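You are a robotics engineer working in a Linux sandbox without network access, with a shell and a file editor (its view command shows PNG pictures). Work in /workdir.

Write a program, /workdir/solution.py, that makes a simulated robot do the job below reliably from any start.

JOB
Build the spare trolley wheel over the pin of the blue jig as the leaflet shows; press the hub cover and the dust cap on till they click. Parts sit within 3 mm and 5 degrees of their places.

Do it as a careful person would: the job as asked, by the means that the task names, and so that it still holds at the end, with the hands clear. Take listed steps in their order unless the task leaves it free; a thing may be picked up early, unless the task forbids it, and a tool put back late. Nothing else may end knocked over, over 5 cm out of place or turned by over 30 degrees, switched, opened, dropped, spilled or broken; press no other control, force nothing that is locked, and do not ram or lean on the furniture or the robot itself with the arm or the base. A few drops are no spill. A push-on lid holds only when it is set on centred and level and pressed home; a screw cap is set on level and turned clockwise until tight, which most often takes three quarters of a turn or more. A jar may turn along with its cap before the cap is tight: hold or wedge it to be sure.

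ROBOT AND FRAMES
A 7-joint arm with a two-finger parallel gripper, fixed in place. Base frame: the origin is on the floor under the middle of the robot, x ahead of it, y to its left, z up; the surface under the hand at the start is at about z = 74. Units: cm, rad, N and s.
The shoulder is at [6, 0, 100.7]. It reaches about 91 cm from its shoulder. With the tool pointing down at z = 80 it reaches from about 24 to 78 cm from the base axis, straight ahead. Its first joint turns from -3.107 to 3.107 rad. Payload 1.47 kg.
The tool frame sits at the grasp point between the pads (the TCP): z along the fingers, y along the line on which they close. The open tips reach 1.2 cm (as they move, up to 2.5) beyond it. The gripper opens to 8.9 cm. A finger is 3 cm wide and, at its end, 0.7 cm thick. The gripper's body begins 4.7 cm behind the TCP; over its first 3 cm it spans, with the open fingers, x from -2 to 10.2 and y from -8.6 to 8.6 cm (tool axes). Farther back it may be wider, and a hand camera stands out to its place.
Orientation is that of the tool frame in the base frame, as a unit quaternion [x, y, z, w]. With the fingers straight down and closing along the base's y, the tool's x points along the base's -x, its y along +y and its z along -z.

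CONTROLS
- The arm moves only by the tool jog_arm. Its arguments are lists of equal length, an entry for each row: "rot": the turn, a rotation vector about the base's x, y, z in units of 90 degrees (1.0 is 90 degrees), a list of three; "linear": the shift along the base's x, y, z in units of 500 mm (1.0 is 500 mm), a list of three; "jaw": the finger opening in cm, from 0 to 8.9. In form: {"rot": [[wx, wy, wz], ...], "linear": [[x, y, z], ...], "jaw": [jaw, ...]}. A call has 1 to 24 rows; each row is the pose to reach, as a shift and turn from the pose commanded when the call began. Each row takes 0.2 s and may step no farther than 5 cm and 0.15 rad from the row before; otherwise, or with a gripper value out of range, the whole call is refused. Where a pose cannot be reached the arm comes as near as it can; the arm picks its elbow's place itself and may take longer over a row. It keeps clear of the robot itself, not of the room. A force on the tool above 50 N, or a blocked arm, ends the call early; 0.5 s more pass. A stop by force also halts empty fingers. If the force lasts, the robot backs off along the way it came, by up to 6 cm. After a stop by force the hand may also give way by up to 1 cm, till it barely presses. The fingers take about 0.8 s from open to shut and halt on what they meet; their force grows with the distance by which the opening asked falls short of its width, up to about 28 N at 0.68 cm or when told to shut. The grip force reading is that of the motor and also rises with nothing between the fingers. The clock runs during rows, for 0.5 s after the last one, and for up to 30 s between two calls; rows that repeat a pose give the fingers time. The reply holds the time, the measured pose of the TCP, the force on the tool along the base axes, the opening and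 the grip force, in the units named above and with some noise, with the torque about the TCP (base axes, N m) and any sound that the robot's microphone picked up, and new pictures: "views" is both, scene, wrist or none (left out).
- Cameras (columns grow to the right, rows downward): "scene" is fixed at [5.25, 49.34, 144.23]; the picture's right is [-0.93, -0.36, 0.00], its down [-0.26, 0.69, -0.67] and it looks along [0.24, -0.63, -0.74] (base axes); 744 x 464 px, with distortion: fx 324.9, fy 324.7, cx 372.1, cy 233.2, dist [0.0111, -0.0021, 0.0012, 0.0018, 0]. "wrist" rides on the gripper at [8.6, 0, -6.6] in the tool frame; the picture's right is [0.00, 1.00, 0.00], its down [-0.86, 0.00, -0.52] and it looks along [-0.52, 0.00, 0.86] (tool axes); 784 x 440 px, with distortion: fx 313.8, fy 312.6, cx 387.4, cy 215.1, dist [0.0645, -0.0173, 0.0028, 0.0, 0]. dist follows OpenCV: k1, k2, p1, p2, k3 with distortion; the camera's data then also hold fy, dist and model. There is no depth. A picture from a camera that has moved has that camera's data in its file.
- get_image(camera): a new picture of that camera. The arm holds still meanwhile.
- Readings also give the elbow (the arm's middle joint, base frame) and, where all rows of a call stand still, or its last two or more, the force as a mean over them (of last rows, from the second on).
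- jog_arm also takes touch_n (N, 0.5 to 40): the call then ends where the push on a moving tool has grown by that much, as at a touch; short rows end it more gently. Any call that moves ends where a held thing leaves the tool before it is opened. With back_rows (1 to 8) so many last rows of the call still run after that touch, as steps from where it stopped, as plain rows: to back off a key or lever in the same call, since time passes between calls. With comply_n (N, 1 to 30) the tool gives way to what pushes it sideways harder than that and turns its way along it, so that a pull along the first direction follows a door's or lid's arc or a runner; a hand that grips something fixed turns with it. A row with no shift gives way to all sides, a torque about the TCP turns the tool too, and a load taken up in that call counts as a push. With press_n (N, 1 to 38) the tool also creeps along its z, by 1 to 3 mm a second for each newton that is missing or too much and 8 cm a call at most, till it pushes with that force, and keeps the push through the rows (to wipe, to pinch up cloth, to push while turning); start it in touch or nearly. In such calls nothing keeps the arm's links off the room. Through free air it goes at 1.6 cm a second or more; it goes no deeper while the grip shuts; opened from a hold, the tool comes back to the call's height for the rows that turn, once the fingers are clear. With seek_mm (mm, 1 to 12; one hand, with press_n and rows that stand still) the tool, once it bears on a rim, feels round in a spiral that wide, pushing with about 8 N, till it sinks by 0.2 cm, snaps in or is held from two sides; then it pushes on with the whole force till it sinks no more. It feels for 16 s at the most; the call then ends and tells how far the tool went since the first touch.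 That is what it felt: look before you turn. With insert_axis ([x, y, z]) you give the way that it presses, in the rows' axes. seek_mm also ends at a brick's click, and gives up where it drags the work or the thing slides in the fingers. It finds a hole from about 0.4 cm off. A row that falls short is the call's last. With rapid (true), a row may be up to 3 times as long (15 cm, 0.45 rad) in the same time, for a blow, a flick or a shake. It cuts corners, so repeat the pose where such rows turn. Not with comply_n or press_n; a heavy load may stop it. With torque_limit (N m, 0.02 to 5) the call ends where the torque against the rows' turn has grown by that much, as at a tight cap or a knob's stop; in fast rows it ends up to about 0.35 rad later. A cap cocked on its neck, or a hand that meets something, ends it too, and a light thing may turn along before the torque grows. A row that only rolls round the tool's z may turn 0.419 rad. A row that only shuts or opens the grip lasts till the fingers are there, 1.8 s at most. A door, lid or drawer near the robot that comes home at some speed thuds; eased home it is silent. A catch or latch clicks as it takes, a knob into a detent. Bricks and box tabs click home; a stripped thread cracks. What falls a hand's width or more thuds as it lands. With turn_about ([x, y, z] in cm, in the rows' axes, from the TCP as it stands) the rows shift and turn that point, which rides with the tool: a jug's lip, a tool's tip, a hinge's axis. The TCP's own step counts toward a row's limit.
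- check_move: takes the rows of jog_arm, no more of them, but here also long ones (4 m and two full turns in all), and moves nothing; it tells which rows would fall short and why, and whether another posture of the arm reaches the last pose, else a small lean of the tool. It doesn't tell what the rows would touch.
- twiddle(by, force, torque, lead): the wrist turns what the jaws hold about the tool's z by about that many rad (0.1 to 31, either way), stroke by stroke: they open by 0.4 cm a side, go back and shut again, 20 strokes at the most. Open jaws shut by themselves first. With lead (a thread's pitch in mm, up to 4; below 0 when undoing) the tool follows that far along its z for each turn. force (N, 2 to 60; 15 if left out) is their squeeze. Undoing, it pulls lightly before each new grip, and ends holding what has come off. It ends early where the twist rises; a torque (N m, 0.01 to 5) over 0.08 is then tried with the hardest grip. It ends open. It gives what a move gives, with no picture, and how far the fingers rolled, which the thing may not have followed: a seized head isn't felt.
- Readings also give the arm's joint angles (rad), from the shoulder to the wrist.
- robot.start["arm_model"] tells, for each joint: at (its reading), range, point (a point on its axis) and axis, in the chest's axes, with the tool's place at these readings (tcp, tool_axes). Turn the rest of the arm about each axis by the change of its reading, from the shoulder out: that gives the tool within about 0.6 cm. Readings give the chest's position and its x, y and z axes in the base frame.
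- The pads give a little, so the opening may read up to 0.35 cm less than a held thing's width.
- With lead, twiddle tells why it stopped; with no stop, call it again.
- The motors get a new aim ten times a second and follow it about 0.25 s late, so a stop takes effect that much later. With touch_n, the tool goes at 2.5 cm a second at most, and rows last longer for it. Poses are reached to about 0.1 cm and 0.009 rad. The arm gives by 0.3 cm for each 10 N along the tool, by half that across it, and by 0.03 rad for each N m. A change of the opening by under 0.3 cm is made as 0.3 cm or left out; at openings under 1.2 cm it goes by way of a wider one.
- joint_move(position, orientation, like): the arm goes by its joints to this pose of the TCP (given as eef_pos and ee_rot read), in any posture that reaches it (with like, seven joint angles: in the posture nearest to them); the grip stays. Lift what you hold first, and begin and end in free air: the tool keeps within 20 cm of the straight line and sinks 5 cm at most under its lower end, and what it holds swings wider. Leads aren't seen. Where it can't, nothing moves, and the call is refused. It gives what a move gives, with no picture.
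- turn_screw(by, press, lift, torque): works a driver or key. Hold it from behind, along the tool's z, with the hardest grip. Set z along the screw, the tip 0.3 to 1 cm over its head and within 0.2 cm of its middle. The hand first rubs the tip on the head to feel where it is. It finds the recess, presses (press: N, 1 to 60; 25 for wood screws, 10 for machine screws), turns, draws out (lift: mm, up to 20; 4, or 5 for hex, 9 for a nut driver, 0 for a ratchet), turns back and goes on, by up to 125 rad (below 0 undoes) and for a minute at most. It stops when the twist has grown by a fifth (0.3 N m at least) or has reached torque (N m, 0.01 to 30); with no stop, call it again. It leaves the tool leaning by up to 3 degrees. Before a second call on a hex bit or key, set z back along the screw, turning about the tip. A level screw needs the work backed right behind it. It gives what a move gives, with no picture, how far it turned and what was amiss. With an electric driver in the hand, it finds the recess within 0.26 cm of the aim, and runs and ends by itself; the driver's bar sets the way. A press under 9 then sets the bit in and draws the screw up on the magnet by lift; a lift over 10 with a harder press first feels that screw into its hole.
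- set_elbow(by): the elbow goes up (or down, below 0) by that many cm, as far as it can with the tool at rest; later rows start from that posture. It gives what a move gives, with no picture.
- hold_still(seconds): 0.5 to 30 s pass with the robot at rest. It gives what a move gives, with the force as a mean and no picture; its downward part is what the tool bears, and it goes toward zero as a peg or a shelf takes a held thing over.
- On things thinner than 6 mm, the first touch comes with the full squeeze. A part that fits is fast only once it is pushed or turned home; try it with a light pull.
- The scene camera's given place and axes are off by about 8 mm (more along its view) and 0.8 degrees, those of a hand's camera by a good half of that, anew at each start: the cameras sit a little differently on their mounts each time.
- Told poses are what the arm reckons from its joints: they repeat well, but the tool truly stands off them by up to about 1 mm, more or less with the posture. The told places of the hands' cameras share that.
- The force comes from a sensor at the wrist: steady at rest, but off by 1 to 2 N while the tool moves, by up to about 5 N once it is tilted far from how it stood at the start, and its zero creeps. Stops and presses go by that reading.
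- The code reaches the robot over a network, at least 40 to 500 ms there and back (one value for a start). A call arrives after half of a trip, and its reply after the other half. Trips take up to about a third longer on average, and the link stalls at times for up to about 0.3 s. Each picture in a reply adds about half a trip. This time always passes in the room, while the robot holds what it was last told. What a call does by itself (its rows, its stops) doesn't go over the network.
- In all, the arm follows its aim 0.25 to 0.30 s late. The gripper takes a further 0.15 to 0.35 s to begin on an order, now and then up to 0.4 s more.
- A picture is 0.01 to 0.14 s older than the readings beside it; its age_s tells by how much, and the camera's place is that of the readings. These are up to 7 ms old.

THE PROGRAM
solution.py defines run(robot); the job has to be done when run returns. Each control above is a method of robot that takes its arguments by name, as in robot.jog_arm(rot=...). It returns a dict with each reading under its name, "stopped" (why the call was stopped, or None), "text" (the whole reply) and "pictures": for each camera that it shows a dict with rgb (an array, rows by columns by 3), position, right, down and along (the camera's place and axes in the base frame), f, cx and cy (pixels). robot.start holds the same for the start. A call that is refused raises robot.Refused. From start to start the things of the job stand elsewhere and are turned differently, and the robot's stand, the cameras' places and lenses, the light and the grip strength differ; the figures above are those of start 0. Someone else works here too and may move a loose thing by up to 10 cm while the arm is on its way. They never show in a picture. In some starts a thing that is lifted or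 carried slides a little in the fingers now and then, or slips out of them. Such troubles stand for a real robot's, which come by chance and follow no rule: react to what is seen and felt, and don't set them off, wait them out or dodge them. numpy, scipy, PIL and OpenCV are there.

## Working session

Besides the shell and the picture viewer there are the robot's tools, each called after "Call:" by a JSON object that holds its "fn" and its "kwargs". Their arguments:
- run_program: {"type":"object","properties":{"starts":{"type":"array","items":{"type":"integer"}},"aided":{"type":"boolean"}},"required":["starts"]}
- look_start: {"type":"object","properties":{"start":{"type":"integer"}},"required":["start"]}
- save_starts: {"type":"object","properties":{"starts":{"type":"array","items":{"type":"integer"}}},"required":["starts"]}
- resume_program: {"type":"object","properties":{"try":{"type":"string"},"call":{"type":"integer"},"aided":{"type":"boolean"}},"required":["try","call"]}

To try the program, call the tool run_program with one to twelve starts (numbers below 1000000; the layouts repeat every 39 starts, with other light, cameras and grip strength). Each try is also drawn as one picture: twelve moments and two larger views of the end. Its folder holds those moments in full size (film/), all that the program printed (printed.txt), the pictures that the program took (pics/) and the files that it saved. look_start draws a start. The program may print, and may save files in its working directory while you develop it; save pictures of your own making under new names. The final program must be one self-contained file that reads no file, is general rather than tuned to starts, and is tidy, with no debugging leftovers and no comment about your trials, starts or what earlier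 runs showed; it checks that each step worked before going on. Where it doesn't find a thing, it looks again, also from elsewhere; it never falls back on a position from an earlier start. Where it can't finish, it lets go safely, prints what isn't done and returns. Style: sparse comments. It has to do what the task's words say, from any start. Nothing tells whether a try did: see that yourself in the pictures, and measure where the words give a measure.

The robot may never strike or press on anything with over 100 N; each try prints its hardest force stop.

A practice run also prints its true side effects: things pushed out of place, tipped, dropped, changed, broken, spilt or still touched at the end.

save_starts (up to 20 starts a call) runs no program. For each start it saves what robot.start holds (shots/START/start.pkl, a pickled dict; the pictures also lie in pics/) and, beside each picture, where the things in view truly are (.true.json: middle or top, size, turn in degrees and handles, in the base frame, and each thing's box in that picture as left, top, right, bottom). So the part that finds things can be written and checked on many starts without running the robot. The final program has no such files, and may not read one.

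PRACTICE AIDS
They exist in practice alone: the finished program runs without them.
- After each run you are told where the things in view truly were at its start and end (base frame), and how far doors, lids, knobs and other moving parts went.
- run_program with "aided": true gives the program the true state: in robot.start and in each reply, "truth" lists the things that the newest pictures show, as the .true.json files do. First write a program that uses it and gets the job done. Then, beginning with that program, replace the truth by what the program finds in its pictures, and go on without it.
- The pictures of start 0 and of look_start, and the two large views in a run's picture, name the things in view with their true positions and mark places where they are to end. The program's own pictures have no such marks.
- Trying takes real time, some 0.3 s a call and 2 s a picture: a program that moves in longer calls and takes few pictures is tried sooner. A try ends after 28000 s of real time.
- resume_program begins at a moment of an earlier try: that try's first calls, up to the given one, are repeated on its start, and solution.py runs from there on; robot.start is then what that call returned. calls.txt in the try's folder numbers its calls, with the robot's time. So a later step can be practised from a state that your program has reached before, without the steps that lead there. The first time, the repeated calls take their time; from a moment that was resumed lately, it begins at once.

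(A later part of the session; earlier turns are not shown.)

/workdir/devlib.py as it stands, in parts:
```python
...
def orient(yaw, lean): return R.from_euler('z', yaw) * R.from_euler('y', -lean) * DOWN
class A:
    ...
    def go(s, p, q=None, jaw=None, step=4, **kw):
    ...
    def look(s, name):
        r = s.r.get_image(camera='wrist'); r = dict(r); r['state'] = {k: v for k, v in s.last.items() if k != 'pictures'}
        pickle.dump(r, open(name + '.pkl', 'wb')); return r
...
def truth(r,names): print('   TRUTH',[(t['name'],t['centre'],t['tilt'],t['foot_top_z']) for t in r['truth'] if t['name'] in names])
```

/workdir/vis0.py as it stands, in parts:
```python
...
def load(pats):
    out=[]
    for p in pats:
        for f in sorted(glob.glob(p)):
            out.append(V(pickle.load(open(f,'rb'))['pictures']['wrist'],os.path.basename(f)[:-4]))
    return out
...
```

```bash
cd /workdir; sed 's/wrist_torque[^|]*| //; s/mean force[^|]*| //; s/eef_pos: //; s/wrist_force/F/; s/the force on the tool changed by as much as was asked.*/TOUCH/' runs/006_start0/printed.txt | cut -c1-260 | head -128
```

```text
home [45.01, 15.0, 104.95] | F: [-0.2, -0.2, 0.0] | width: 8.88 | grip_force: 0.1
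===== axle sleeve
 [76.04, 20.18, 90.13] | F: [0.2, 0.0, -0.2] | width: 2.84 | grip_force: 0.0
 [75.95, 20.21, 84.87] | F: [0.0, 0.0, 0.0] | width: 2.84 | grip_force: 0.1
 [75.96, 20.18, 80.87] | F: [0.1, -0.3, 0.1] | width: 2.84 | grip_force: 0.1
jaw [75.96, 20.16, 80.89] | F: [0.1, -0.3, 0.0] | width: 1.16 | grip_force: 27.8
 [76.01, 20.1, 82.85] | F: [-0.2, 0.0, -0.2] | width: 1.16 | grip_force: 27.4
 [75.96, 20.12, 89.34] | F: [0.5, 0.1, -0.4] | width: 1.16 | grip_force: 27.7
   TRUTH [('axle sleeve', [76.4, 20.3, 86.3], 0, [83.7, 88.8])]
 [60.07, 20.85, 88.18] | F: [0.2, -0.2, -0.4] | width: 1.16 | grip_force: 27.6
 [60.1, 20.83, 87.22] | F: [-0.2, 0.3, 0.4] | width: 1.16 | grip_force: 27.7
   TRUTH [('axle sleeve', [60.4, 21.0, 84.0], 1, [81.5, 86.6])]
 [60.07, 20.85, 86.23] | F: [-0.3, -0.2, -0.3] | width: 1.16 | grip_force: 28.1
 [60.07, 20.83, 85.15] | F: [0.1, -0.2, -0.1] | width: 1.16 | grip_force: 27.4
 [60.1, 20.87, 84.17] | F: [0.0, -0.1, -0.4] | width: 1.16 | grip_force: 28.0
 [60.13, 20.89, 83.18] | F: [-0.1, 0.0, -0.6] | width: 1.16 | grip_force: 28.2
 [60.15, 20.86, 82.23] | F: [-0.2, -0.3, 0.0] | width: 1.16 | grip_force: 27.7
 [60.14, 20.84, 81.22] | F: [0.2, -0.2, -0.1] | width: 1.16 | grip_force: 27.6
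 [60.15, 20.83, 80.9] | F: [-0.3, -0.4, 0.4] | width: 1.16 | grip_force: 28.1 | stopped in row 3: TOUCH
   base z 0.06196700042850978
   TRUTH [('axle sleeve', [60.5, 21.1, 77.8], 0, [75.2, 80.3])]
jaw [60.15, 20.83, 80.9] | F: [-0.1, -0.1, 0.0] | width: 2.4 | grip_force: 0.1
 [60.18, 20.88, 87.87] | F: [0.0, 0.1, 0.4] | width: 2.4 | grip_force: 0.0
   TRUTH [('axle sleeve', [60.5, 21.1, 77.7], 0, [75.2, 80.3])]
===== ball bearing
 [58.77, 31.65, 89.89] | F: [0.2, -0.3, -0.1] | width: 4.8 | grip_force: 0.1
 [58.8, 31.67, 80.65] | F: [-0.1, 0.2, 0.1] | width: 4.8 | grip_force: 0.1
 [58.72, 31.69, 76.62] | F: [0.1, -0.1, -0.1] | width: 4.8 | grip_force: 0.1
jaw [58.72, 31.68, 76.63] | F: [0.1, -0.2, 0.0] | width: 3.16 | grip_force: 27.6
 [58.73, 31.68, 78.63] | F: [0.0, 0.1, -0.5] | width: 3.16 | grip_force: 27.9
 [58.68, 31.65, 85.01] | F: [-0.1, -0.3, -0.7] | width: 3.16 | grip_force: 27.4
   TRUTH [('ball bearing', [58.7, 31.8, 83.0], 0, [82.5, 83.5]), ('ball bearing', [64.7, 29.1, 74.5], 0, [74.0, 75.0])]
 [60.51, 21.19, 85.13] | F: [0.0, -0.1, -0.3] | width: 3.16 | grip_force: 27.6
 [60.53, 21.04, 84.11] | F: [-0.2, -0.2, -0.5] | width: 3.16 | grip_force: 28.1
   TRUTH [('ball bearing', [60.5, 21.1, 82.0], 0, [81.4, 82.5]), ('ball bearing', [64.7, 29.1, 74.5], 0, [74.0, 75.0])]
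 [60.54, 21.03, 83.06] | F: [-0.1, 0.1, -0.2] | width: 3.16 | grip_force: 28.2
 [60.54, 21.02, 82.73] | F: [-0.2, 0.0, -0.1] | width: 3.16 | grip_force: 27.7 | stopped in row 4: TOUCH
   base z 4.878279355575472
   TRUTH [('ball bearing', [60.5, 21.1, 80.6], 0, [80.1, 81.1]), ('ball bearing', [64.7, 29.1, 74.5], 0, [74.0, 75.0])]
jaw [60.56, 21.01, 82.73] | F: [-0.1, 0.0, 0.0] | width: 4.36 | grip_force: 0.1
 [60.54, 21.05, 87.95] | F: [-0.3, -0.7, -0.3] | width: 4.36 | grip_force: 0.0
   TRUTH [('axle sleeve', [60.5, 21.0, 77.7], 0, [75.2, 80.3]), ('ball bearing', [60.5, 21.1, 80.6], 0, [80.1, 81.1]), ('ball bearing', [64.7, 29.1, 74.5], 0, [74.0, 75.0])]
===== spacer tube
 [42.45, 3.32, 90.0] | F: [0.1, -0.3, -0.3] | width: 3.36 | grip_force: 0.1
 [42.48, 3.33, 81.32] | F: [0.0, -0.1, 0.0] | width: 3.36 | grip_force: 0.0
 [42.47, 3.3, 77.28] | F: [0.1, -0.1, 0.0] | width: 3.36 | grip_force: 0.0
jaw [42.45, 3.3, 77.32] | F: [0.3, 0.1, 0.2] | width: 1.8 | grip_force: 27.6
 [42.55, 3.32, 79.36] | F: [-0.1, 0.3, -0.1] | width: 1.8 | grip_force: 27.4
 [42.42, 3.25, 85.84] | F: [0.2, 0.4, 0.3] | width: 1.8 | grip_force: 27.6
   TRUTH [('spacer tube', [42.4, 3.3, 83.8], 0, [82.5, 85.1])]
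 [60.57, 21.08, 85.74] | F: [-0.4, -0.4, 0.0] | width: 1.8 | grip_force: 27.8
 [60.63, 21.08, 84.86] | F: [-0.1, -0.3, 0.1] | width: 1.8 | grip_force: 28.3
   TRUTH [('spacer tube', [60.5, 21.1, 82.8], 0, [81.5, 84.1])]
 [60.65, 21.07, 84.36] | F: [0.1, 0.1, 0.6] | width: 1.8 | grip_force: 27.7 | stopped in row 4: TOUCH
   base z 5.864001113636476
   TRUTH [('spacer tube', [60.6, 21.1, 82.4], 0, [81.1, 83.7])]
jaw [60.63, 21.06, 84.36] | F: [0.1, 0.1, 0.1] | width: 2.96 | grip_force: 0.1
 [60.52, 21.05, 87.95] | F: [0.4, 0.2, -0.4] | width: 2.96 | grip_force: 0.1
   TRUTH [('axle sleeve', [60.5, 21.0, 77.7], 0, [75.2, 80.3]), ('ball bearing', [60.5, 21.1, 80.6], 1, [80.1, 81.1]), ('spacer tube', [60.5, 21.1, 82.4], 1, [81.1, 83.7]), ('ball bearing', [64.7, 29.1, 74.5], 0, [74.0, 75.0])]
===== hub dish
 [74.12, 33.28, 90.02] | F: [0.1, -0.4, -0.1] | width: 5.56 | grip_force: 0.0
 [74.07, 33.35, 81.83] | F: [-0.3, -0.1, -0.6] | width: 5.56 | grip_force: 0.1
 [74.06, 33.37, 77.91] | F: [-0.3, 0.1, 0.3] | width: 5.56 | grip_force: 0.0
jaw [74.05, 33.36, 77.91] | F: [-0.4, 0.3, 0.3] | width: 4.0 | grip_force: 27.8
 [74.04, 33.35, 79.87] | F: [-0.2, 0.2, -1.0] | width: 4.0 | grip_force: 27.8
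 [74.03, 33.37, 86.42] | F: [-0.3, 0.0, 0.0] | width: 0.0 | grip_force: 15.7 | stopped in row 2: the held thing left the tool; the commanded pose is now the measured one
   TRUTH [('hub dish', [76.1, 30.7, 75.5], 0, [74.0, 77.0])]
 [59.82, 20.78, 86.39] | F: [0.1, -0.6, -0.1] | width: 0.0 | grip_force: 23.0
 [59.89, 20.82, 85.46] | F: [0.1, 0.0, 0.3] | width: 0.0 | grip_force: 22.7
   TRUTH [('hub dish', [76.1, 30.7, 75.5], 0, [74.0, 77.0])]
 [59.95, 20.83, 85.38] | F: [-0.1, 0.0, 0.5] | width: 0.0 | grip_force: 21.8 | stopped in row 3: TOUCH
   base z 6.300958170664316
   TRUTH [('hub dish', [76.1, 30.7, 75.5], 0, [74.0, 77.0])]
jaw [59.86, 20.78, 85.35] | F: [-0.1, 0.0, -0.3] | width: 5.16 | grip_force: 0.1
 [59.82, 20.73, 87.88] | F: [-0.1, -0.1, -0.7] | width: 5.16 | grip_force: 0.1
   TRUTH [('axle sleeve', [60.5, 21.0, 77.7], 0, [75.2, 80.3]), ('ball bearing', [60.5, 21.1, 79.7], 1, [79.2, 80.3]), ('spacer tube', [60.6, 21.1, 81.5], 1, [80.2, 82.8]), ('hub dish', [76.1, 30.7, 75.5], 0, [74.0, 77.0]), ('ball bearing', [64.7, 29.1, 74.5],
===== wheel tyre
 [42.54, 34.04, 89.94] | F: [-0.2, 0.5, 0.2] | width: 3.28 | grip_force: 0.1
 [42.64, 34.04, 81.78] | F: [0.1, -0.1, 0.0] | width: 3.28 | grip_force: 0.2
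 [42.54, 34.06, 77.77] | F: [-0.1, -0.2, -0.1] | width: 3.28 | grip_force: 0.0
jaw [42.52, 34.04, 77.77] | F: [0.1, -0.8, 0.3] | width: 1.88 | grip_force: 27.6
 [42.61, 34.08, 79.84] | F: [0.4, 0.4, -1.9] | width: 1.88 | grip_force: 27.8
 [42.51, 33.99, 86.33] | F: [0.0, -0.3, -0.6] | width: 0.0 | grip_force: 22.3 | stopped in row 2: the held thing left the tool; the commanded pose is now the measured one
   TRUTH [('wheel tyre', [44.7, 31.1, 75.2], 0, [74.0, 76.5])]
 [58.66, 26.09, 86.39] | F: [0.1, -0.2, 0.3] | width: 0.0 | grip_force: 22.4
 [58.59, 26.13, 85.36] | F: [0.0, -0.1, -0.3] | width: 0.0 | grip_force: 22.5
   TRUTH [('wheel tyre', [44.7, 31.1, 75.2], 0, [74.0, 76.5])]
 [58.62, 26.13, 84.29] | F: [0.1, 0.4, 0.1] | width: 0.0 | grip_force: 22.8
 [58.61, 26.13, 83.36] | F: [0.2, -0.1, 0.1] | width: 0.0 | grip_force: 22.9
 [58.63, 26.1, 82.33] | F: [-0.1, 0.1, -0.1] | width: 0.0 | grip_force: 23.1
 [58.65, 26.12, 81.31] | F: [0.1, -0.3, -0.1] | width: 0.0 | grip_force: 23.0
 [58.66, 26.12, 80.38] | F: [-0.1, -0.1, -0.4] | width: 0.0 | grip_force: 22.5
 [58.65, 26.13, 79.46] | F: [0.1, -0.1, 0.2] | width: 0.0 | grip_force: 22.9
   base z 0.41426021070087415
   TRUTH [('wheel tyre', [44.7, 31.1, 75.2], 0, [74.0, 76.5])]
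jaw [58.65, 26.13, 79.49] | F: [0.1, 0.2, 0.8] | width: 2.88 | grip_force: 0.1
 [58.55, 26.08, 87.93] | F: [-0.4, -0.1, 0.1] | width: 2.88 | grip_force: 0.0
   TRUTH [('axle sleeve', [60.5, 21.0, 77.7], 0, [75.2, 80.3]), ('ball bearing', [60.5, 21.1, 79.7], 1, [79.1, 80.3]), ('spacer tube', [60.5, 21.1, 81.5], 1, [80.2, 82.8]), ('hub dish', [76.1, 30.7, 75.5], 0, [74.0, 77.0]), ('wheel tyre', [44.7, 31.1, 75.2], 0
===== hub cover
 [45.69, 12.79, 89.92] | F: [-0.1, -0.1, -0.2] | width: 6.0 | grip_force: 0.1
 [45.73, 12.76, 82.09] | F: [0.4, 0.3, -0.4] | width: 6.0 | grip_force: 0.0
 [45.71, 12.79, 78.05] | F: [0.1, -0.2, -0.2] | width: 6.0 | grip_force: 0.0
jaw [45.68, 12.8, 78.07] | F: [0.0, -0.1, -0.3] | width: 4.36 | grip_force: 28.0
 [45.65, 12.78, 79.97] | F: [-0.3, 0.2, -0.5] | width: 4.36 | grip_force: 27.6
 [45.68, 12.81, 86.57] | F: [0.6, 0.5, -0.5] | width: 4.36 | grip_force: 27.7
   TRUTH [('hub cover', [45.6, 12.8, 83.9], 0, [82.5, 85.2])]
 [60.59, 21.0, 86.51] | F: [0.1, -0.2, -0.9] | width: 4.36 | grip_force: 27.6
 [60.6, 21.06, 85.55] | F: [0.1, 0.2, -0.2] | width: 4.36 | grip_force: 27.9
   TRUTH [('hub cover', [60.5, 21.1, 82.8], 0, [81.5, 84.1])]
 [60.54, 21.02, 84.48] | F: [0.5, 0.2, -0.5] | width: 4.36 | grip_force: 27.6
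 [60.57, 21.04, 83.5] | F: [-0.1, -0.1, -0.7] | width: 4.36 | grip_force: 27.5
 [60.67, 21.0, 83.04] | F: [0.2, -0.1, 0.3] | width: 4.36 | grip_force: 27.7 | stopped in row 4: TOUCH
   base z 3.7989941300312893
   TRUTH [('hub cover', [60.6, 21.0, 80.3], 1, [78.9, 81.7])]
jaw [60.55, 21.07, 83.04] | F: [0.2, 0.1, 0.1] | width: 5.6 | grip_force: 0.1
 [60.48, 21.02, 85.97] | F: [-0.5, -0.1, -0.6] | width: 5.6 | grip_force: 0.0
jaw [60.56, 21.06, 86.05] | F: [-0.1, -0.2, -0.3] | width: 5.6 | grip_force: 0.1
   TRUTH [('hub cover', [60.4, 21.1, 80.2], 1, [78.8, 81.7])]
 [60.64, 20.99, 82.69] | F: [-0.2, -0.3, 0.9] | width: 5.6 | grip_force: 0.0 | stopped in row 16: TOUCH
press10 [60.69, 21.02, 82.65] | F: [-2.6, -1.2, 8.6] | width: 5.68 | grip_force: 1.7
press20 [60.89, 21.12, 82.6] | F: [-8.9, -3.5, 25.1] | width: 5.32 | grip_force: 7.2
press30 [60.9, 21.21, 81.85] | F: [-8.1, -3.4, 28.0] | width: 5.52 | grip_force: 10.5
press38 [60.91, 21.22, 79.46] | F: [-9.3, -3.6, 28.1] | width: 5.6 | grip_force: 9.4
 [60.53, 21.06, 84.84] | F: [-0.1, 0.0, 0.3] | width: 5.6 | grip_force: 0.1 | stopped in row 3: the held thing left the tool; the commanded pose is now the measured one
   TRUTH [('axle sleeve', [60.4, 21.0, 77.7], 0, [75.2, 80.3]), ('ball bearing', [60.5, 21.0, 76.3], 0, [75.8, 76.8]), ('spacer tube', [65.4, 21.7, 74.9], 90, [73.8, 76.0]), ('hub dish', [76.1, 30.7, 75.5], 0, [74.0, 77.0]), ('wheel tyre', [44.7, 31.1, 75.2], 
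===== ball bearing
 [64.7, 29.08, 89.98] | F: [0.2, 0.1, -0.1] | width: 4.8 | grip_force: 0.1
 [64.75, 29.1, 80.77] | F: [-0.1, -0.3, 0.0] | width: 4.8 | grip_force: 0.0
```

View /workdir/runs/006_start0/film.png

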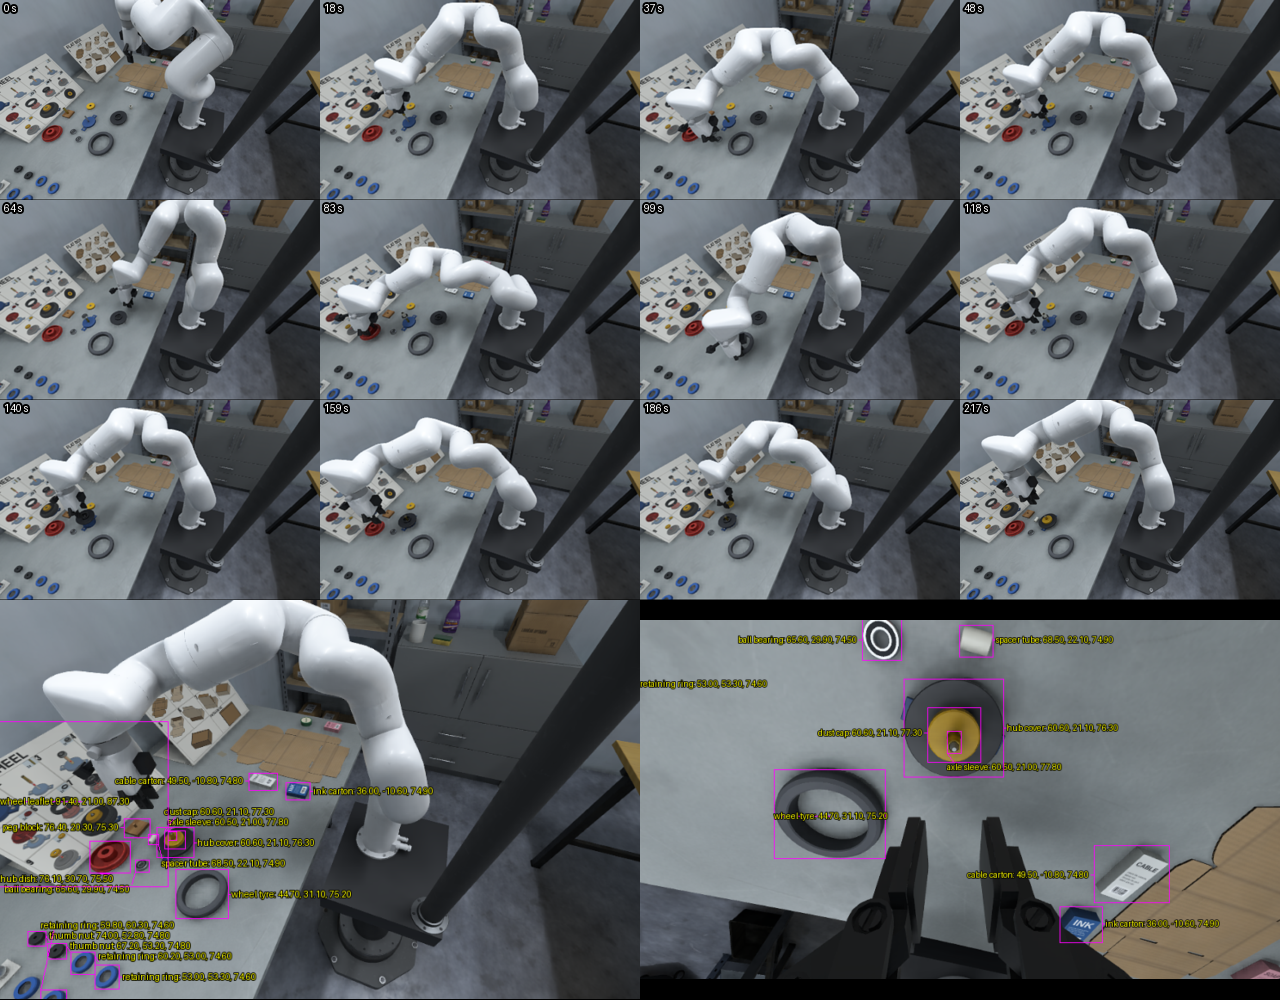

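```bash
cd /workdir; sed 's/wrist_torque[^|]*| //; s/mean force[^|]*| //; s/eef_pos: //; s/wrist_force/F/; s/the force on the tool changed by as much as was asked.*/TOUCH/' runs/006_start0/printed.txt | cut -c1-200 | sed -n 129,136p; python3 -c "
import pickle,cv2,numpy as np
def L(n): return pickle.load(open(f'runs/006_start0/{n}.pkl','rb'))['pictures']['wrist']['rgb'][:,:,::-1]
def g(im): return (255*(im/255.)**0.7).astype(np.uint8)
def C(n): return g(L(n)[60:440,200:580])
cv2.imwrite('tmp/b.png',np.vstack([np.hstack([C(n) for n in r]) for r in (['0b','0d','1d','1f'],['2d','3b','4b','5d'],['6b','7b','7d','7g'])]))
"
```

```text
 [64.75, 29.1, 76.79] | F: [-0.2, 0.1, -0.1] | width: 4.8 | grip_force: 0.1
jaw [64.77, 29.1, 76.81] | F: [-0.3, 0.1, -0.2] | width: 3.16 | grip_force: 27.8
 [64.79, 29.09, 78.76] | F: [0.0, 0.0, -0.6] | width: 3.16 | grip_force: 27.8
 [64.78, 29.09, 85.36] | F: [-0.2, 0.0, 0.0] | width: 0.0 | grip_force: 19.8 | stopped in row 2: the held thing left the tool; the commanded pose is now the measured one
   TRUTH [('ball bearing', [60.5, 21.0, 76.3], 0, [75.8, 76.8]), ('ball bearing', [65.6, 29.9, 74.5], 0, [74.0, 75.0])]
 [60.51, 21.05, 85.25] | F: [-0.5, 0.2, -0.4] | width: 0.0 | grip_force: 20.3
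 [60.49, 21.0, 84.3] | F: [0.2, 0.0, -0.3] | width: 0.0 | grip_force: 20.0
   TRUTH [('ball bearing', [60.5, 21.0, 76.3], 0, [75.8, 76.8]), ('ball bearing', [65.6, 29.9, 74.5], 0, [74.0, 75.0])]
```

View /workdir/tmp/b.png

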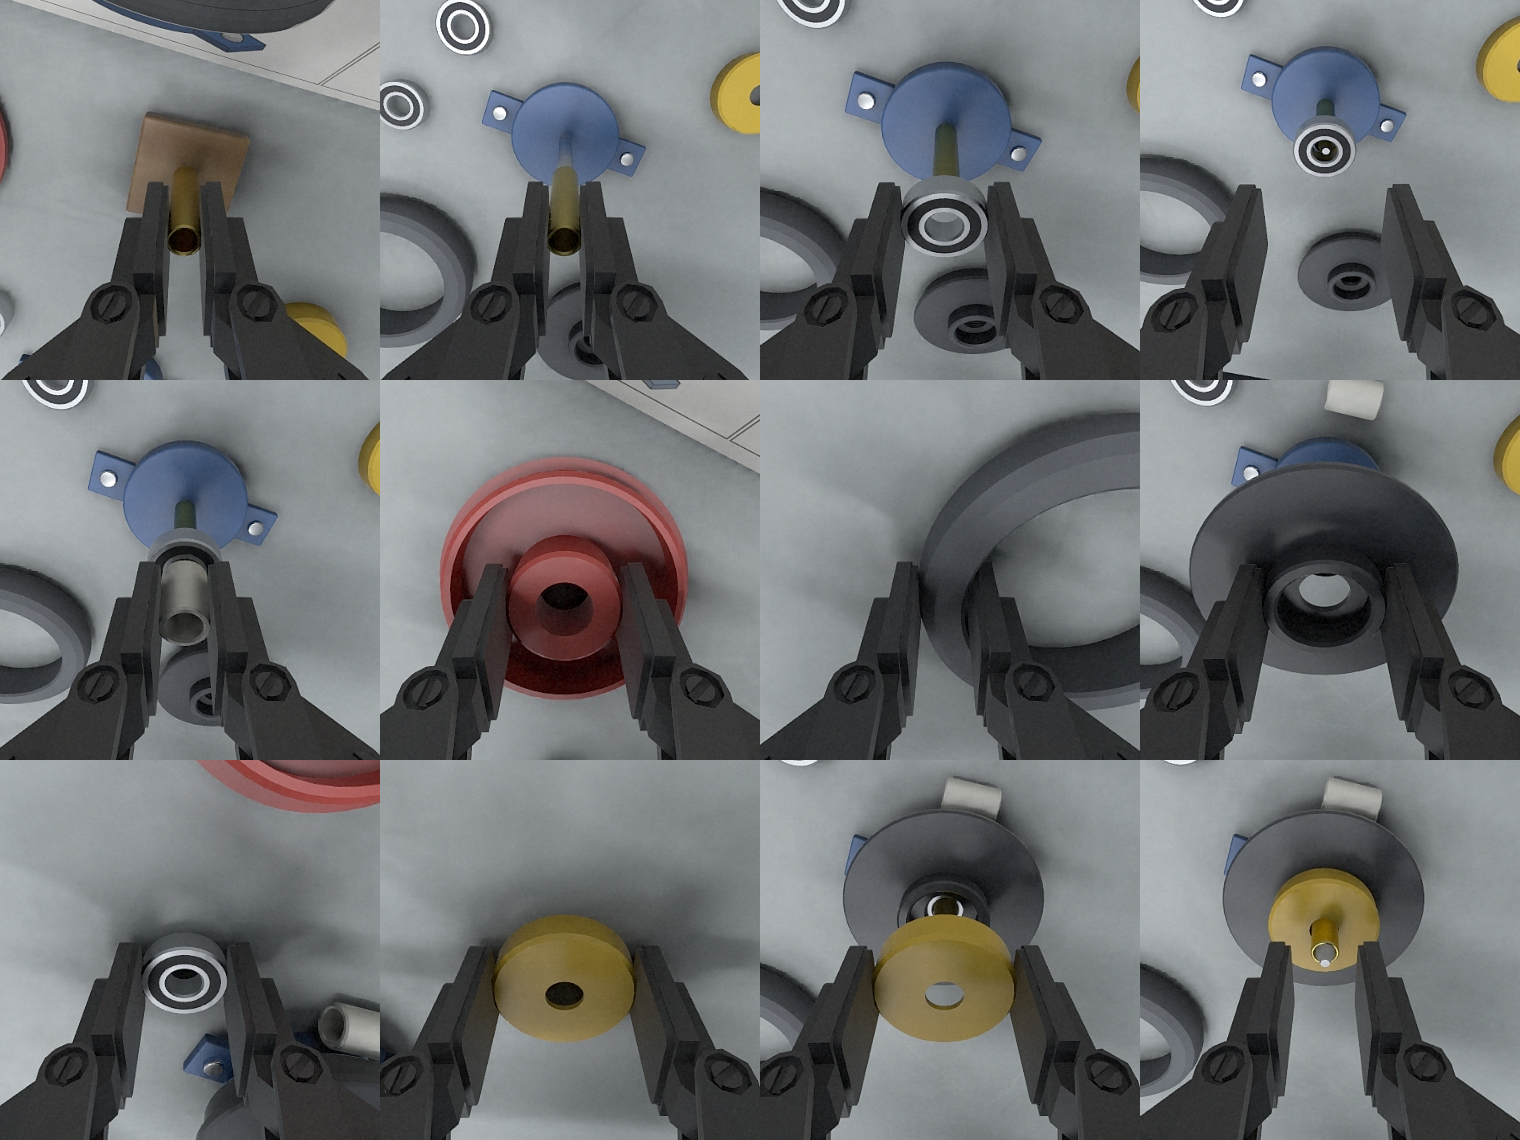

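```bash
cd /workdir; sed -n 28,36p runs/006_start0/calls.txt; ls runs/006_start0/pics | head -30 | grep png | tr '\n' ' '; cat > solution.py <<'EOF'
import sys; sys.path.insert(0,'/workdir')
from devlib import *
def run(robot):
    a = A(robot); a.jaw=0
    print(robot.start['text'])
    a.p=np.array([60.56,21.03,a.p[2]]); a.q=orient(np.arctan2(21.03,54.56),0)
    a.go(a.p+[0,0,-.8])
    for k in range(45):
        a.go(a.p+[0,0,-.15])
        if a.last['wrist_force'][2]>38 or a.last['stopped']: break
    truth(a.look('a'),['ball bearing','axle sleeve'])
    a.go(a.p+[0,0,.8]); a.grip(4.4); a.go(a.p+[0,0,8])
    truth(a.look('b'),['ball bearing','axle sleeve'])
EOF
```

```text
28 39.5 s jog_arm
29 41.2 s jog_arm
30 41.4 s get_image
31 42.8 s jog_arm
32 43.9 s jog_arm
33 44.1 s get_image
34 46.3 s jog_arm
35 48.0 s jog_arm
36 48.2 s get_image
000_scene.png 000_wrist.png 005_wrist.png 009_wrist.png 012_wrist.png 016_wrist.png 025_wrist.png 029_wrist.png 033_wrist.png 036_wrist.png 040_wrist.png 044_wrist.png 047_wrist.png 051_wrist.png 055_wrist.png 
```

```bash
cd /workdir; grep -n get_image runs/006_start0/calls.txt | head -12 | cut -d: -f2 | tr '\n' ';'
```

```text
4 8.8 s get_image;7 13.1 s get_image;10 15.8 s get_image;13 18.6 s get_image;21 29.7 s get_image;24 33.4 s get_image;27 37.1 s get_image;30 41.4 s get_image;33 44.1 s get_image;36 48.2 s get_image;39 51.6 s get_image;42 54.5 s get_image;
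```

Call:
{"fn": "resume_program", "kwargs": {"try": "runs/006_start0", "call": 35, "aided": true}}

```text
start 0: the program ran to its end; ended at 96 s after 51 calls; force stops 0; side effects: none; picture: runs/007_start0/film.png
truly, at the start (base frame, cm): axle sleeve middle [76.4, 20.3, 77.7], turned -87.0 degrees; ball bearing middle [58.7, 31.6, 74.5], turned -143.0 degrees; spacer tube middle [42.4, 3.2, 75.3], turned 119.0 degrees; hub dish middle [74.7, 33.7, 75.5], turned -94.0 degrees; wheel tyre middle [45.8, 29.7, 75.2], turned 98.0 degrees; ball bearing middle [64.7, 29.1, 74.5], turned -161.0 degrees; hub cover middle [45.6, 12.8, 75.3], turned -167.0 degrees; dust cap middle [67.5, 10.7, 74.6], turned 67.0 degrees; ink carton middle [36.0, -10.6, 74.9], turned -86.0 degrees; cable carton middle [49.5, -10.8, 74.8], turned -93.0 degrees; flat brown box left side middle [42.8, -18.8, 74.1], turned to 0.0 degrees (shut 90.0, open 0.0); flat brown box left front ear middle [33.6, -18.8, 74.1], turned to -0.0 degrees (shut 90.0, open 0.0); flat brown box left back ear middle [52.0, -18.8, 74.1], turned to 0.0 degrees (shut 90.0, open 0.0); flat brown box middle [42.8, -31.0, 74.1], turned -90.0 degrees; flat brown box left lid wing middle [61.0, -19.9, 74.1], turned to 0.0 degrees (shut 90.0, open 0.0); flat brown box front wall middle [33.7, -31.0, 74.1], turned to -0.0 degrees (shut 90.0, open 0.0)
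truly, at the end (base frame, cm): axle sleeve middle [60.5, 21.0, 77.7], turned -82.0 degrees; ball bearing middle [60.5, 21.0, 80.0], turned -145.0 degrees; spacer tube middle [42.4, 3.2, 75.3], turned 119.0 degrees; hub dish middle [74.7, 33.7, 75.5], turned -94.0 degrees; wheel tyre middle [45.8, 29.7, 75.2], turned 98.0 degrees; ball bearing middle [64.7, 29.1, 74.5], turned -161.0 degrees; hub cover middle [45.6, 12.8, 75.3], turned -167.0 degrees; dust cap middle [67.5, 10.7, 74.6], turned 67.0 degrees; peg block middle [76.4, 20.3, 75.3], turned -87.0 degrees; wheel leaflet middle [91.4, 21.0, 87.3], turned -90.0 degrees; retaining ring middle [60.2, 53.0, 74.6], turned 90.0 degrees; thumb nut middle [67.2, 53.2, 74.8], turned 90.0 degrees; retaining ring middle [53.0, 53.3, 74.6], turned 90.0 degrees; cable carton middle [49.5, -10.8, 74.8], turned -93.0 degrees; thumb nut middle [74.0, 52.8, 74.8], turned 90.0 degrees; retaining ring middle [59.8, 60.3, 74.6], turned 90.0 degrees
truly, parts that move: flat brown box left side turns from 90 (shut) to 0 (open) degrees: 0 at the start, 0 to 0 on the way, 0 at the end; flat brown box left front ear turns from 90 (shut) to 0 (open) degrees: -0 at the start, -0 to -0 on the way, -0 at the end; flat brown box left back ear turns from 90 (shut) to 0 (open) degrees: 0 at the start, 0 to 0 on the way, 0 at the end; flat brown box left lid wing turns from 90 (shut) to 0 (open) degrees: 0 at the start, 0 to 0 on the way, 0 at the end; flat brown box front wall turns from 90 (shut) to 0 (open) degrees: -0 at the start, -0 to -0 on the way, -0 at the end
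 21.21, 80.19] | wrist_force: [-3.1, -2.3, 24.2] | wrist_torque: [-0.07, 0.11, 0.02] | width: 3.04 | grip_force: 28.1
 eef_pos: [61.14, 21.24, 80.03] | wrist_force: [-2.7, -2.1, 23.7] | wrist_torque: [-0.07, 0.12, 0.02] | width: 3.04 | grip_force: 27.9
 eef_pos: [61.18, 21.24, 79.89] | wrist_force: [-2.7, -2.3, 24.3] | wrist_torque: [-0.07, 0.17, 0.01] | width: 3.04 | grip_force: 27.7
 eef_pos: [61.18, 21.26, 79.8] | wrist_force: [-1.8, -2.1, 24.7] | wrist_torque: [-0.04, 0.15, 0.02] | width: 3.04 | grip_force: 28.5
 eef_pos: [61.12, 21.24, 79.16] | wrist_force: [1.7, -0.2, 16.8] | wrist_torque: [-0.1, 0.13, 0.01] | width: 3.04 | grip_force: 27.4
 eef_pos: [61.15, 21.24, 79.14] | wrist_force: [-0.5, -0.2, 19.1] | wrist_torque: [-0.07, 0.1, 0.02] | width: 3.08 | grip_force: 27.2
 eef_pos: [61.15, 21.24, 79.12] | wrist_force: [-1.7, -1.6, 21.1] | wrist_torque: [-0.09, 0.12, 0.05] | width: 3.12 | grip_force: 27.4
 eef_pos: [60.99, 21.2, 78.1] | wrist_force: [5.2, -0.1, 5.6] | wrist_torque: [0.11, 0.19, 0.02] | width: 3.28 | grip_force: 23.9
 eef_pos: [60.82, 21.07, 77.68] | wrist_force: [1.9, -0.2, 6.1] | wrist_torque: [-0.09, 0.08, 0.02] | width: 2.84 | grip_force: 24.7
 eef_pos: [60.82, 21.07, 77.68] | wrist_force: [-0.2, -1.1, 9.7] | wrist_torque: [-0.08, 0.12, 0.02] | width: 2.84 | grip_force: 24.9
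 eef_pos: [60.82, 21.07, 77.68] | wrist_force: [-1.2, -1.5, 11.5] | wrist_torque: [-0.06, 0.13, 0.02] | width: 2.84 | grip_force: 24.4
 eef_pos: [60.84, 21.08, 77.66] | wrist_force: [-2.6, -2.0, 14.2] | wrist_torque: [-0.07, 0.03, 0.03] | width: 2.84 | grip_force: 25.0
 eef_pos: [60.87, 21.09, 77.63] | wrist_force: [-3.5, -2.3, 15.5] | wrist_torque: [-0.02, 0.03, 0.02] | width: 2.8 | grip_force: 24.7
   TRUTH [('axle sleeve', [60.5, 21.0, 77.8], 0, [75.2, 80.3]), ('ball bearing', [60.5, 21.0, 80.1], 9, [79.2, 80.9]), ('ball bearing', [64.7, 29.1, 74.5], 0, [74.0, 75.0])]
 eef_pos: [60.86, 21.1, 77.61] | wrist_force: [2.6, 0.2, 2.7] | wrist_torque: [0.0, -0.09, 0.01] | width: 2.8 | grip_force: 24.6
jaw eef_pos: [60.86, 21.1, 77.61] | wrist_force: [-0.1, 0.0, -0.1] | mean force: [-0.02, 0.14, -0.04] | wrist_torque: [-0.02, -0.01, 0.0] | width: 4.4 | grip_force: 0.0
 eef_pos: [60.55, 21.03, 85.31] | wrist_force: [0.2, 0.1, 0.1] | wrist_torque: [-0.01, 0.03, 0.0] | width: 4.4 | grip_force: 0.1
   TRUTH [('axle sleeve', [60.5, 21.0, 77.7], 0, [75.2, 80.3]), ('ball bearing', [60.5, 21.0, 80.0], 9, [79.2, 80.9]), ('ball bearing', [64.7, 29.1, 74.5], 0, [74.0, 75.0])]
```

```bash
cd /workdir; sed 's/mean force[^|]*| //; s/eef_pos: //; s/wrist_force/F/; s/wrist_torque/T/; s/grip_force/g/' runs/007_start0/printed.txt | cut -c1-200 | sed -n 12,50p
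```

```text
chest axes: [[1.0, 0.0, 0.0], [0.0, 1.0, 0.0], [0.0, 0.0, 1.0]]
 [60.56, 21.07, 83.31] | F: [-0.1, 0.0, -0.6] | T: [0.0, -0.02, 0.01] | width: 3.16 | g: 27.8
 [60.54, 21.03, 83.21] | F: [-0.1, 0.2, -0.4] | T: [-0.03, -0.01, 0.01] | width: 3.16 | g: 27.4
 [60.53, 21.05, 82.98] | F: [0.0, -0.1, -0.8] | T: [0.02, 0.0, 0.01] | width: 3.16 | g: 27.8
 [60.55, 21.05, 82.86] | F: [0.2, -0.1, -0.6] | T: [0.01, 0.03, 0.0] | width: 3.16 | g: 28.0
 [60.54, 21.06, 82.78] | F: [0.2, -0.4, -0.2] | T: [0.05, 0.01, 0.01] | width: 3.16 | g: 27.4
 [60.55, 21.06, 82.78] | F: [-1.2, -0.9, 3.3] | T: [0.03, 0.08, 0.0] | width: 3.16 | g: 28.1
 [60.55, 21.06, 82.78] | F: [-2.3, -1.4, 5.3] | T: [0.04, 0.09, 0.0] | width: 3.16 | g: 27.4
 [60.59, 21.06, 82.76] | F: [-3.2, -1.8, 7.6] | T: [0.02, 0.12, 0.0] | width: 3.16 | g: 28.0
 [60.61, 21.04, 82.69] | F: [-2.3, -1.4, 8.6] | T: [0.0, 0.07, 0.0] | width: 3.16 | g: 27.7
 [60.62, 21.06, 82.62] | F: [-2.9, -2.4, 9.3] | T: [-0.04, 0.07, 0.02] | width: 3.16 | g: 28.2
 [60.62, 21.05, 82.58] | F: [-4.1, -2.8, 11.5] | T: [-0.01, 0.11, -0.01] | width: 3.16 | g: 28.1
 [60.62, 21.05, 82.57] | F: [-5.4, -3.3, 13.9] | T: [-0.07, 0.14, 0.01] | width: 3.16 | g: 28.0
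 [60.65, 21.04, 82.53] | F: [-6.3, -3.5, 15.1] | T: [-0.07, 0.13, -0.03] | width: 3.16 | g: 27.8
 [60.7, 21.08, 82.38] | F: [-5.6, -3.1, 15.5] | T: [-0.1, 0.14, -0.04] | width: 3.16 | g: 27.7
 [60.71, 21.09, 82.33] | F: [-5.3, -3.0, 16.2] | T: [-0.07, 0.11, -0.04] | width: 3.16 | g: 27.9
 [60.77, 21.13, 82.12] | F: [-2.8, -2.0, 14.1] | T: [-0.08, 0.06, -0.06] | width: 3.12 | g: 27.1
 [60.79, 21.12, 82.09] | F: [-6.1, -3.3, 18.0] | T: [-0.09, 0.14, -0.05] | width: 3.12 | g: 27.9
 [60.8, 21.11, 82.08] | F: [-4.7, -3.1, 18.7] | T: [-0.04, 0.12, -0.02] | width: 3.12 | g: 27.8
 [60.81, 21.1, 81.97] | F: [-5.1, -3.2, 20.1] | T: [-0.06, 0.12, 0.01] | width: 3.12 | g: 28.1
 [60.84, 21.11, 81.89] | F: [-6.3, -3.3, 21.2] | T: [-0.09, 0.1, 0.0] | width: 3.12 | g: 27.8
 [60.84, 21.11, 81.84] | F: [-6.9, -3.6, 21.9] | T: [-0.1, 0.11, 0.01] | width: 3.08 | g: 28.3
 [60.85, 21.12, 81.74] | F: [-7.0, -3.5, 23.0] | T: [-0.1, 0.12, -0.02] | width: 3.08 | g: 28.1
 [60.95, 21.15, 81.24] | F: [-3.0, -2.2, 17.1] | T: [-0.06, 0.06, 0.0] | width: 3.08 | g: 28.1
 [60.95, 21.15, 81.24] | F: [-3.0, -2.4, 18.0] | T: [-0.06, 0.11, -0.01] | width: 3.08 | g: 27.6
 [60.95, 21.15, 81.23] | F: [-5.0, -3.2, 21.3] | T: [-0.06, 0.16, 0.03] | width: 3.08 | g: 27.7
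 [60.95, 21.15, 81.22] | F: [-5.8, -3.5, 22.8] | T: [-0.08, 0.17, 0.01] | width: 3.08 | g: 27.7
 [60.98, 21.18, 81.09] | F: [-6.1, -3.6, 23.6] | T: [-0.05, 0.1, 0.0] | width: 3.08 | g: 27.7
 [61.01, 21.18, 80.97] | F: [-4.8, -3.2, 24.0] | T: [-0.06, 0.1, 0.0] | width: 3.04 | g: 27.9
 [61.03, 21.18, 80.88] | F: [-4.8, -3.1, 23.9] | T: [-0.05, 0.08, 0.0] | width: 3.04 | g: 27.8
 [61.03, 21.19, 80.71] | F: [-4.7, -2.7, 24.3] | T: [-0.09, 0.07, 0.01] | width: 3.04 | g: 27.4
 [61.08, 21.19, 80.6] | F: [-4.5, -2.5, 23.8] | T: [-0.09, 0.05, 0.01] | width: 3.04 | g: 28.2
 [61.08, 21.23, 80.48] | F: [-3.1, -1.9, 24.1] | T: [-0.13, 0.09, 0.01] | width: 3.04 | g: 27.4
 [61.09, 21.2, 80.35] | F: [-2.9, -2.0, 24.4] | T: [-0.08, 0.07, 0.0] | width: 3.04 | g: 28.4
 [61.12, 21.21, 80.19] | F: [-3.1, -2.3, 24.2] | T: [-0.07, 0.11, 0.02] | width: 3.04 | g: 28.1
 [61.14, 21.24, 80.03] | F: [-2.7, -2.1, 23.7] | T: [-0.07, 0.12, 0.02] | width: 3.04 | g: 27.9
 [61.18, 21.24, 79.89] | F: [-2.7, -2.3, 24.3] | T: [-0.07, 0.17, 0.01] | width: 3.04 | g: 27.7
 [61.18, 21.26, 79.8] | F: [-1.8, -2.1, 24.7] | T: [-0.04, 0.15, 0.02] | width: 3.04 | g: 28.5
 [61.12, 21.24, 79.16] | F: [1.7, -0.2, 16.8] | T: [-0.1, 0.13, 0.01] | width: 3.04 | g: 27.4
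```

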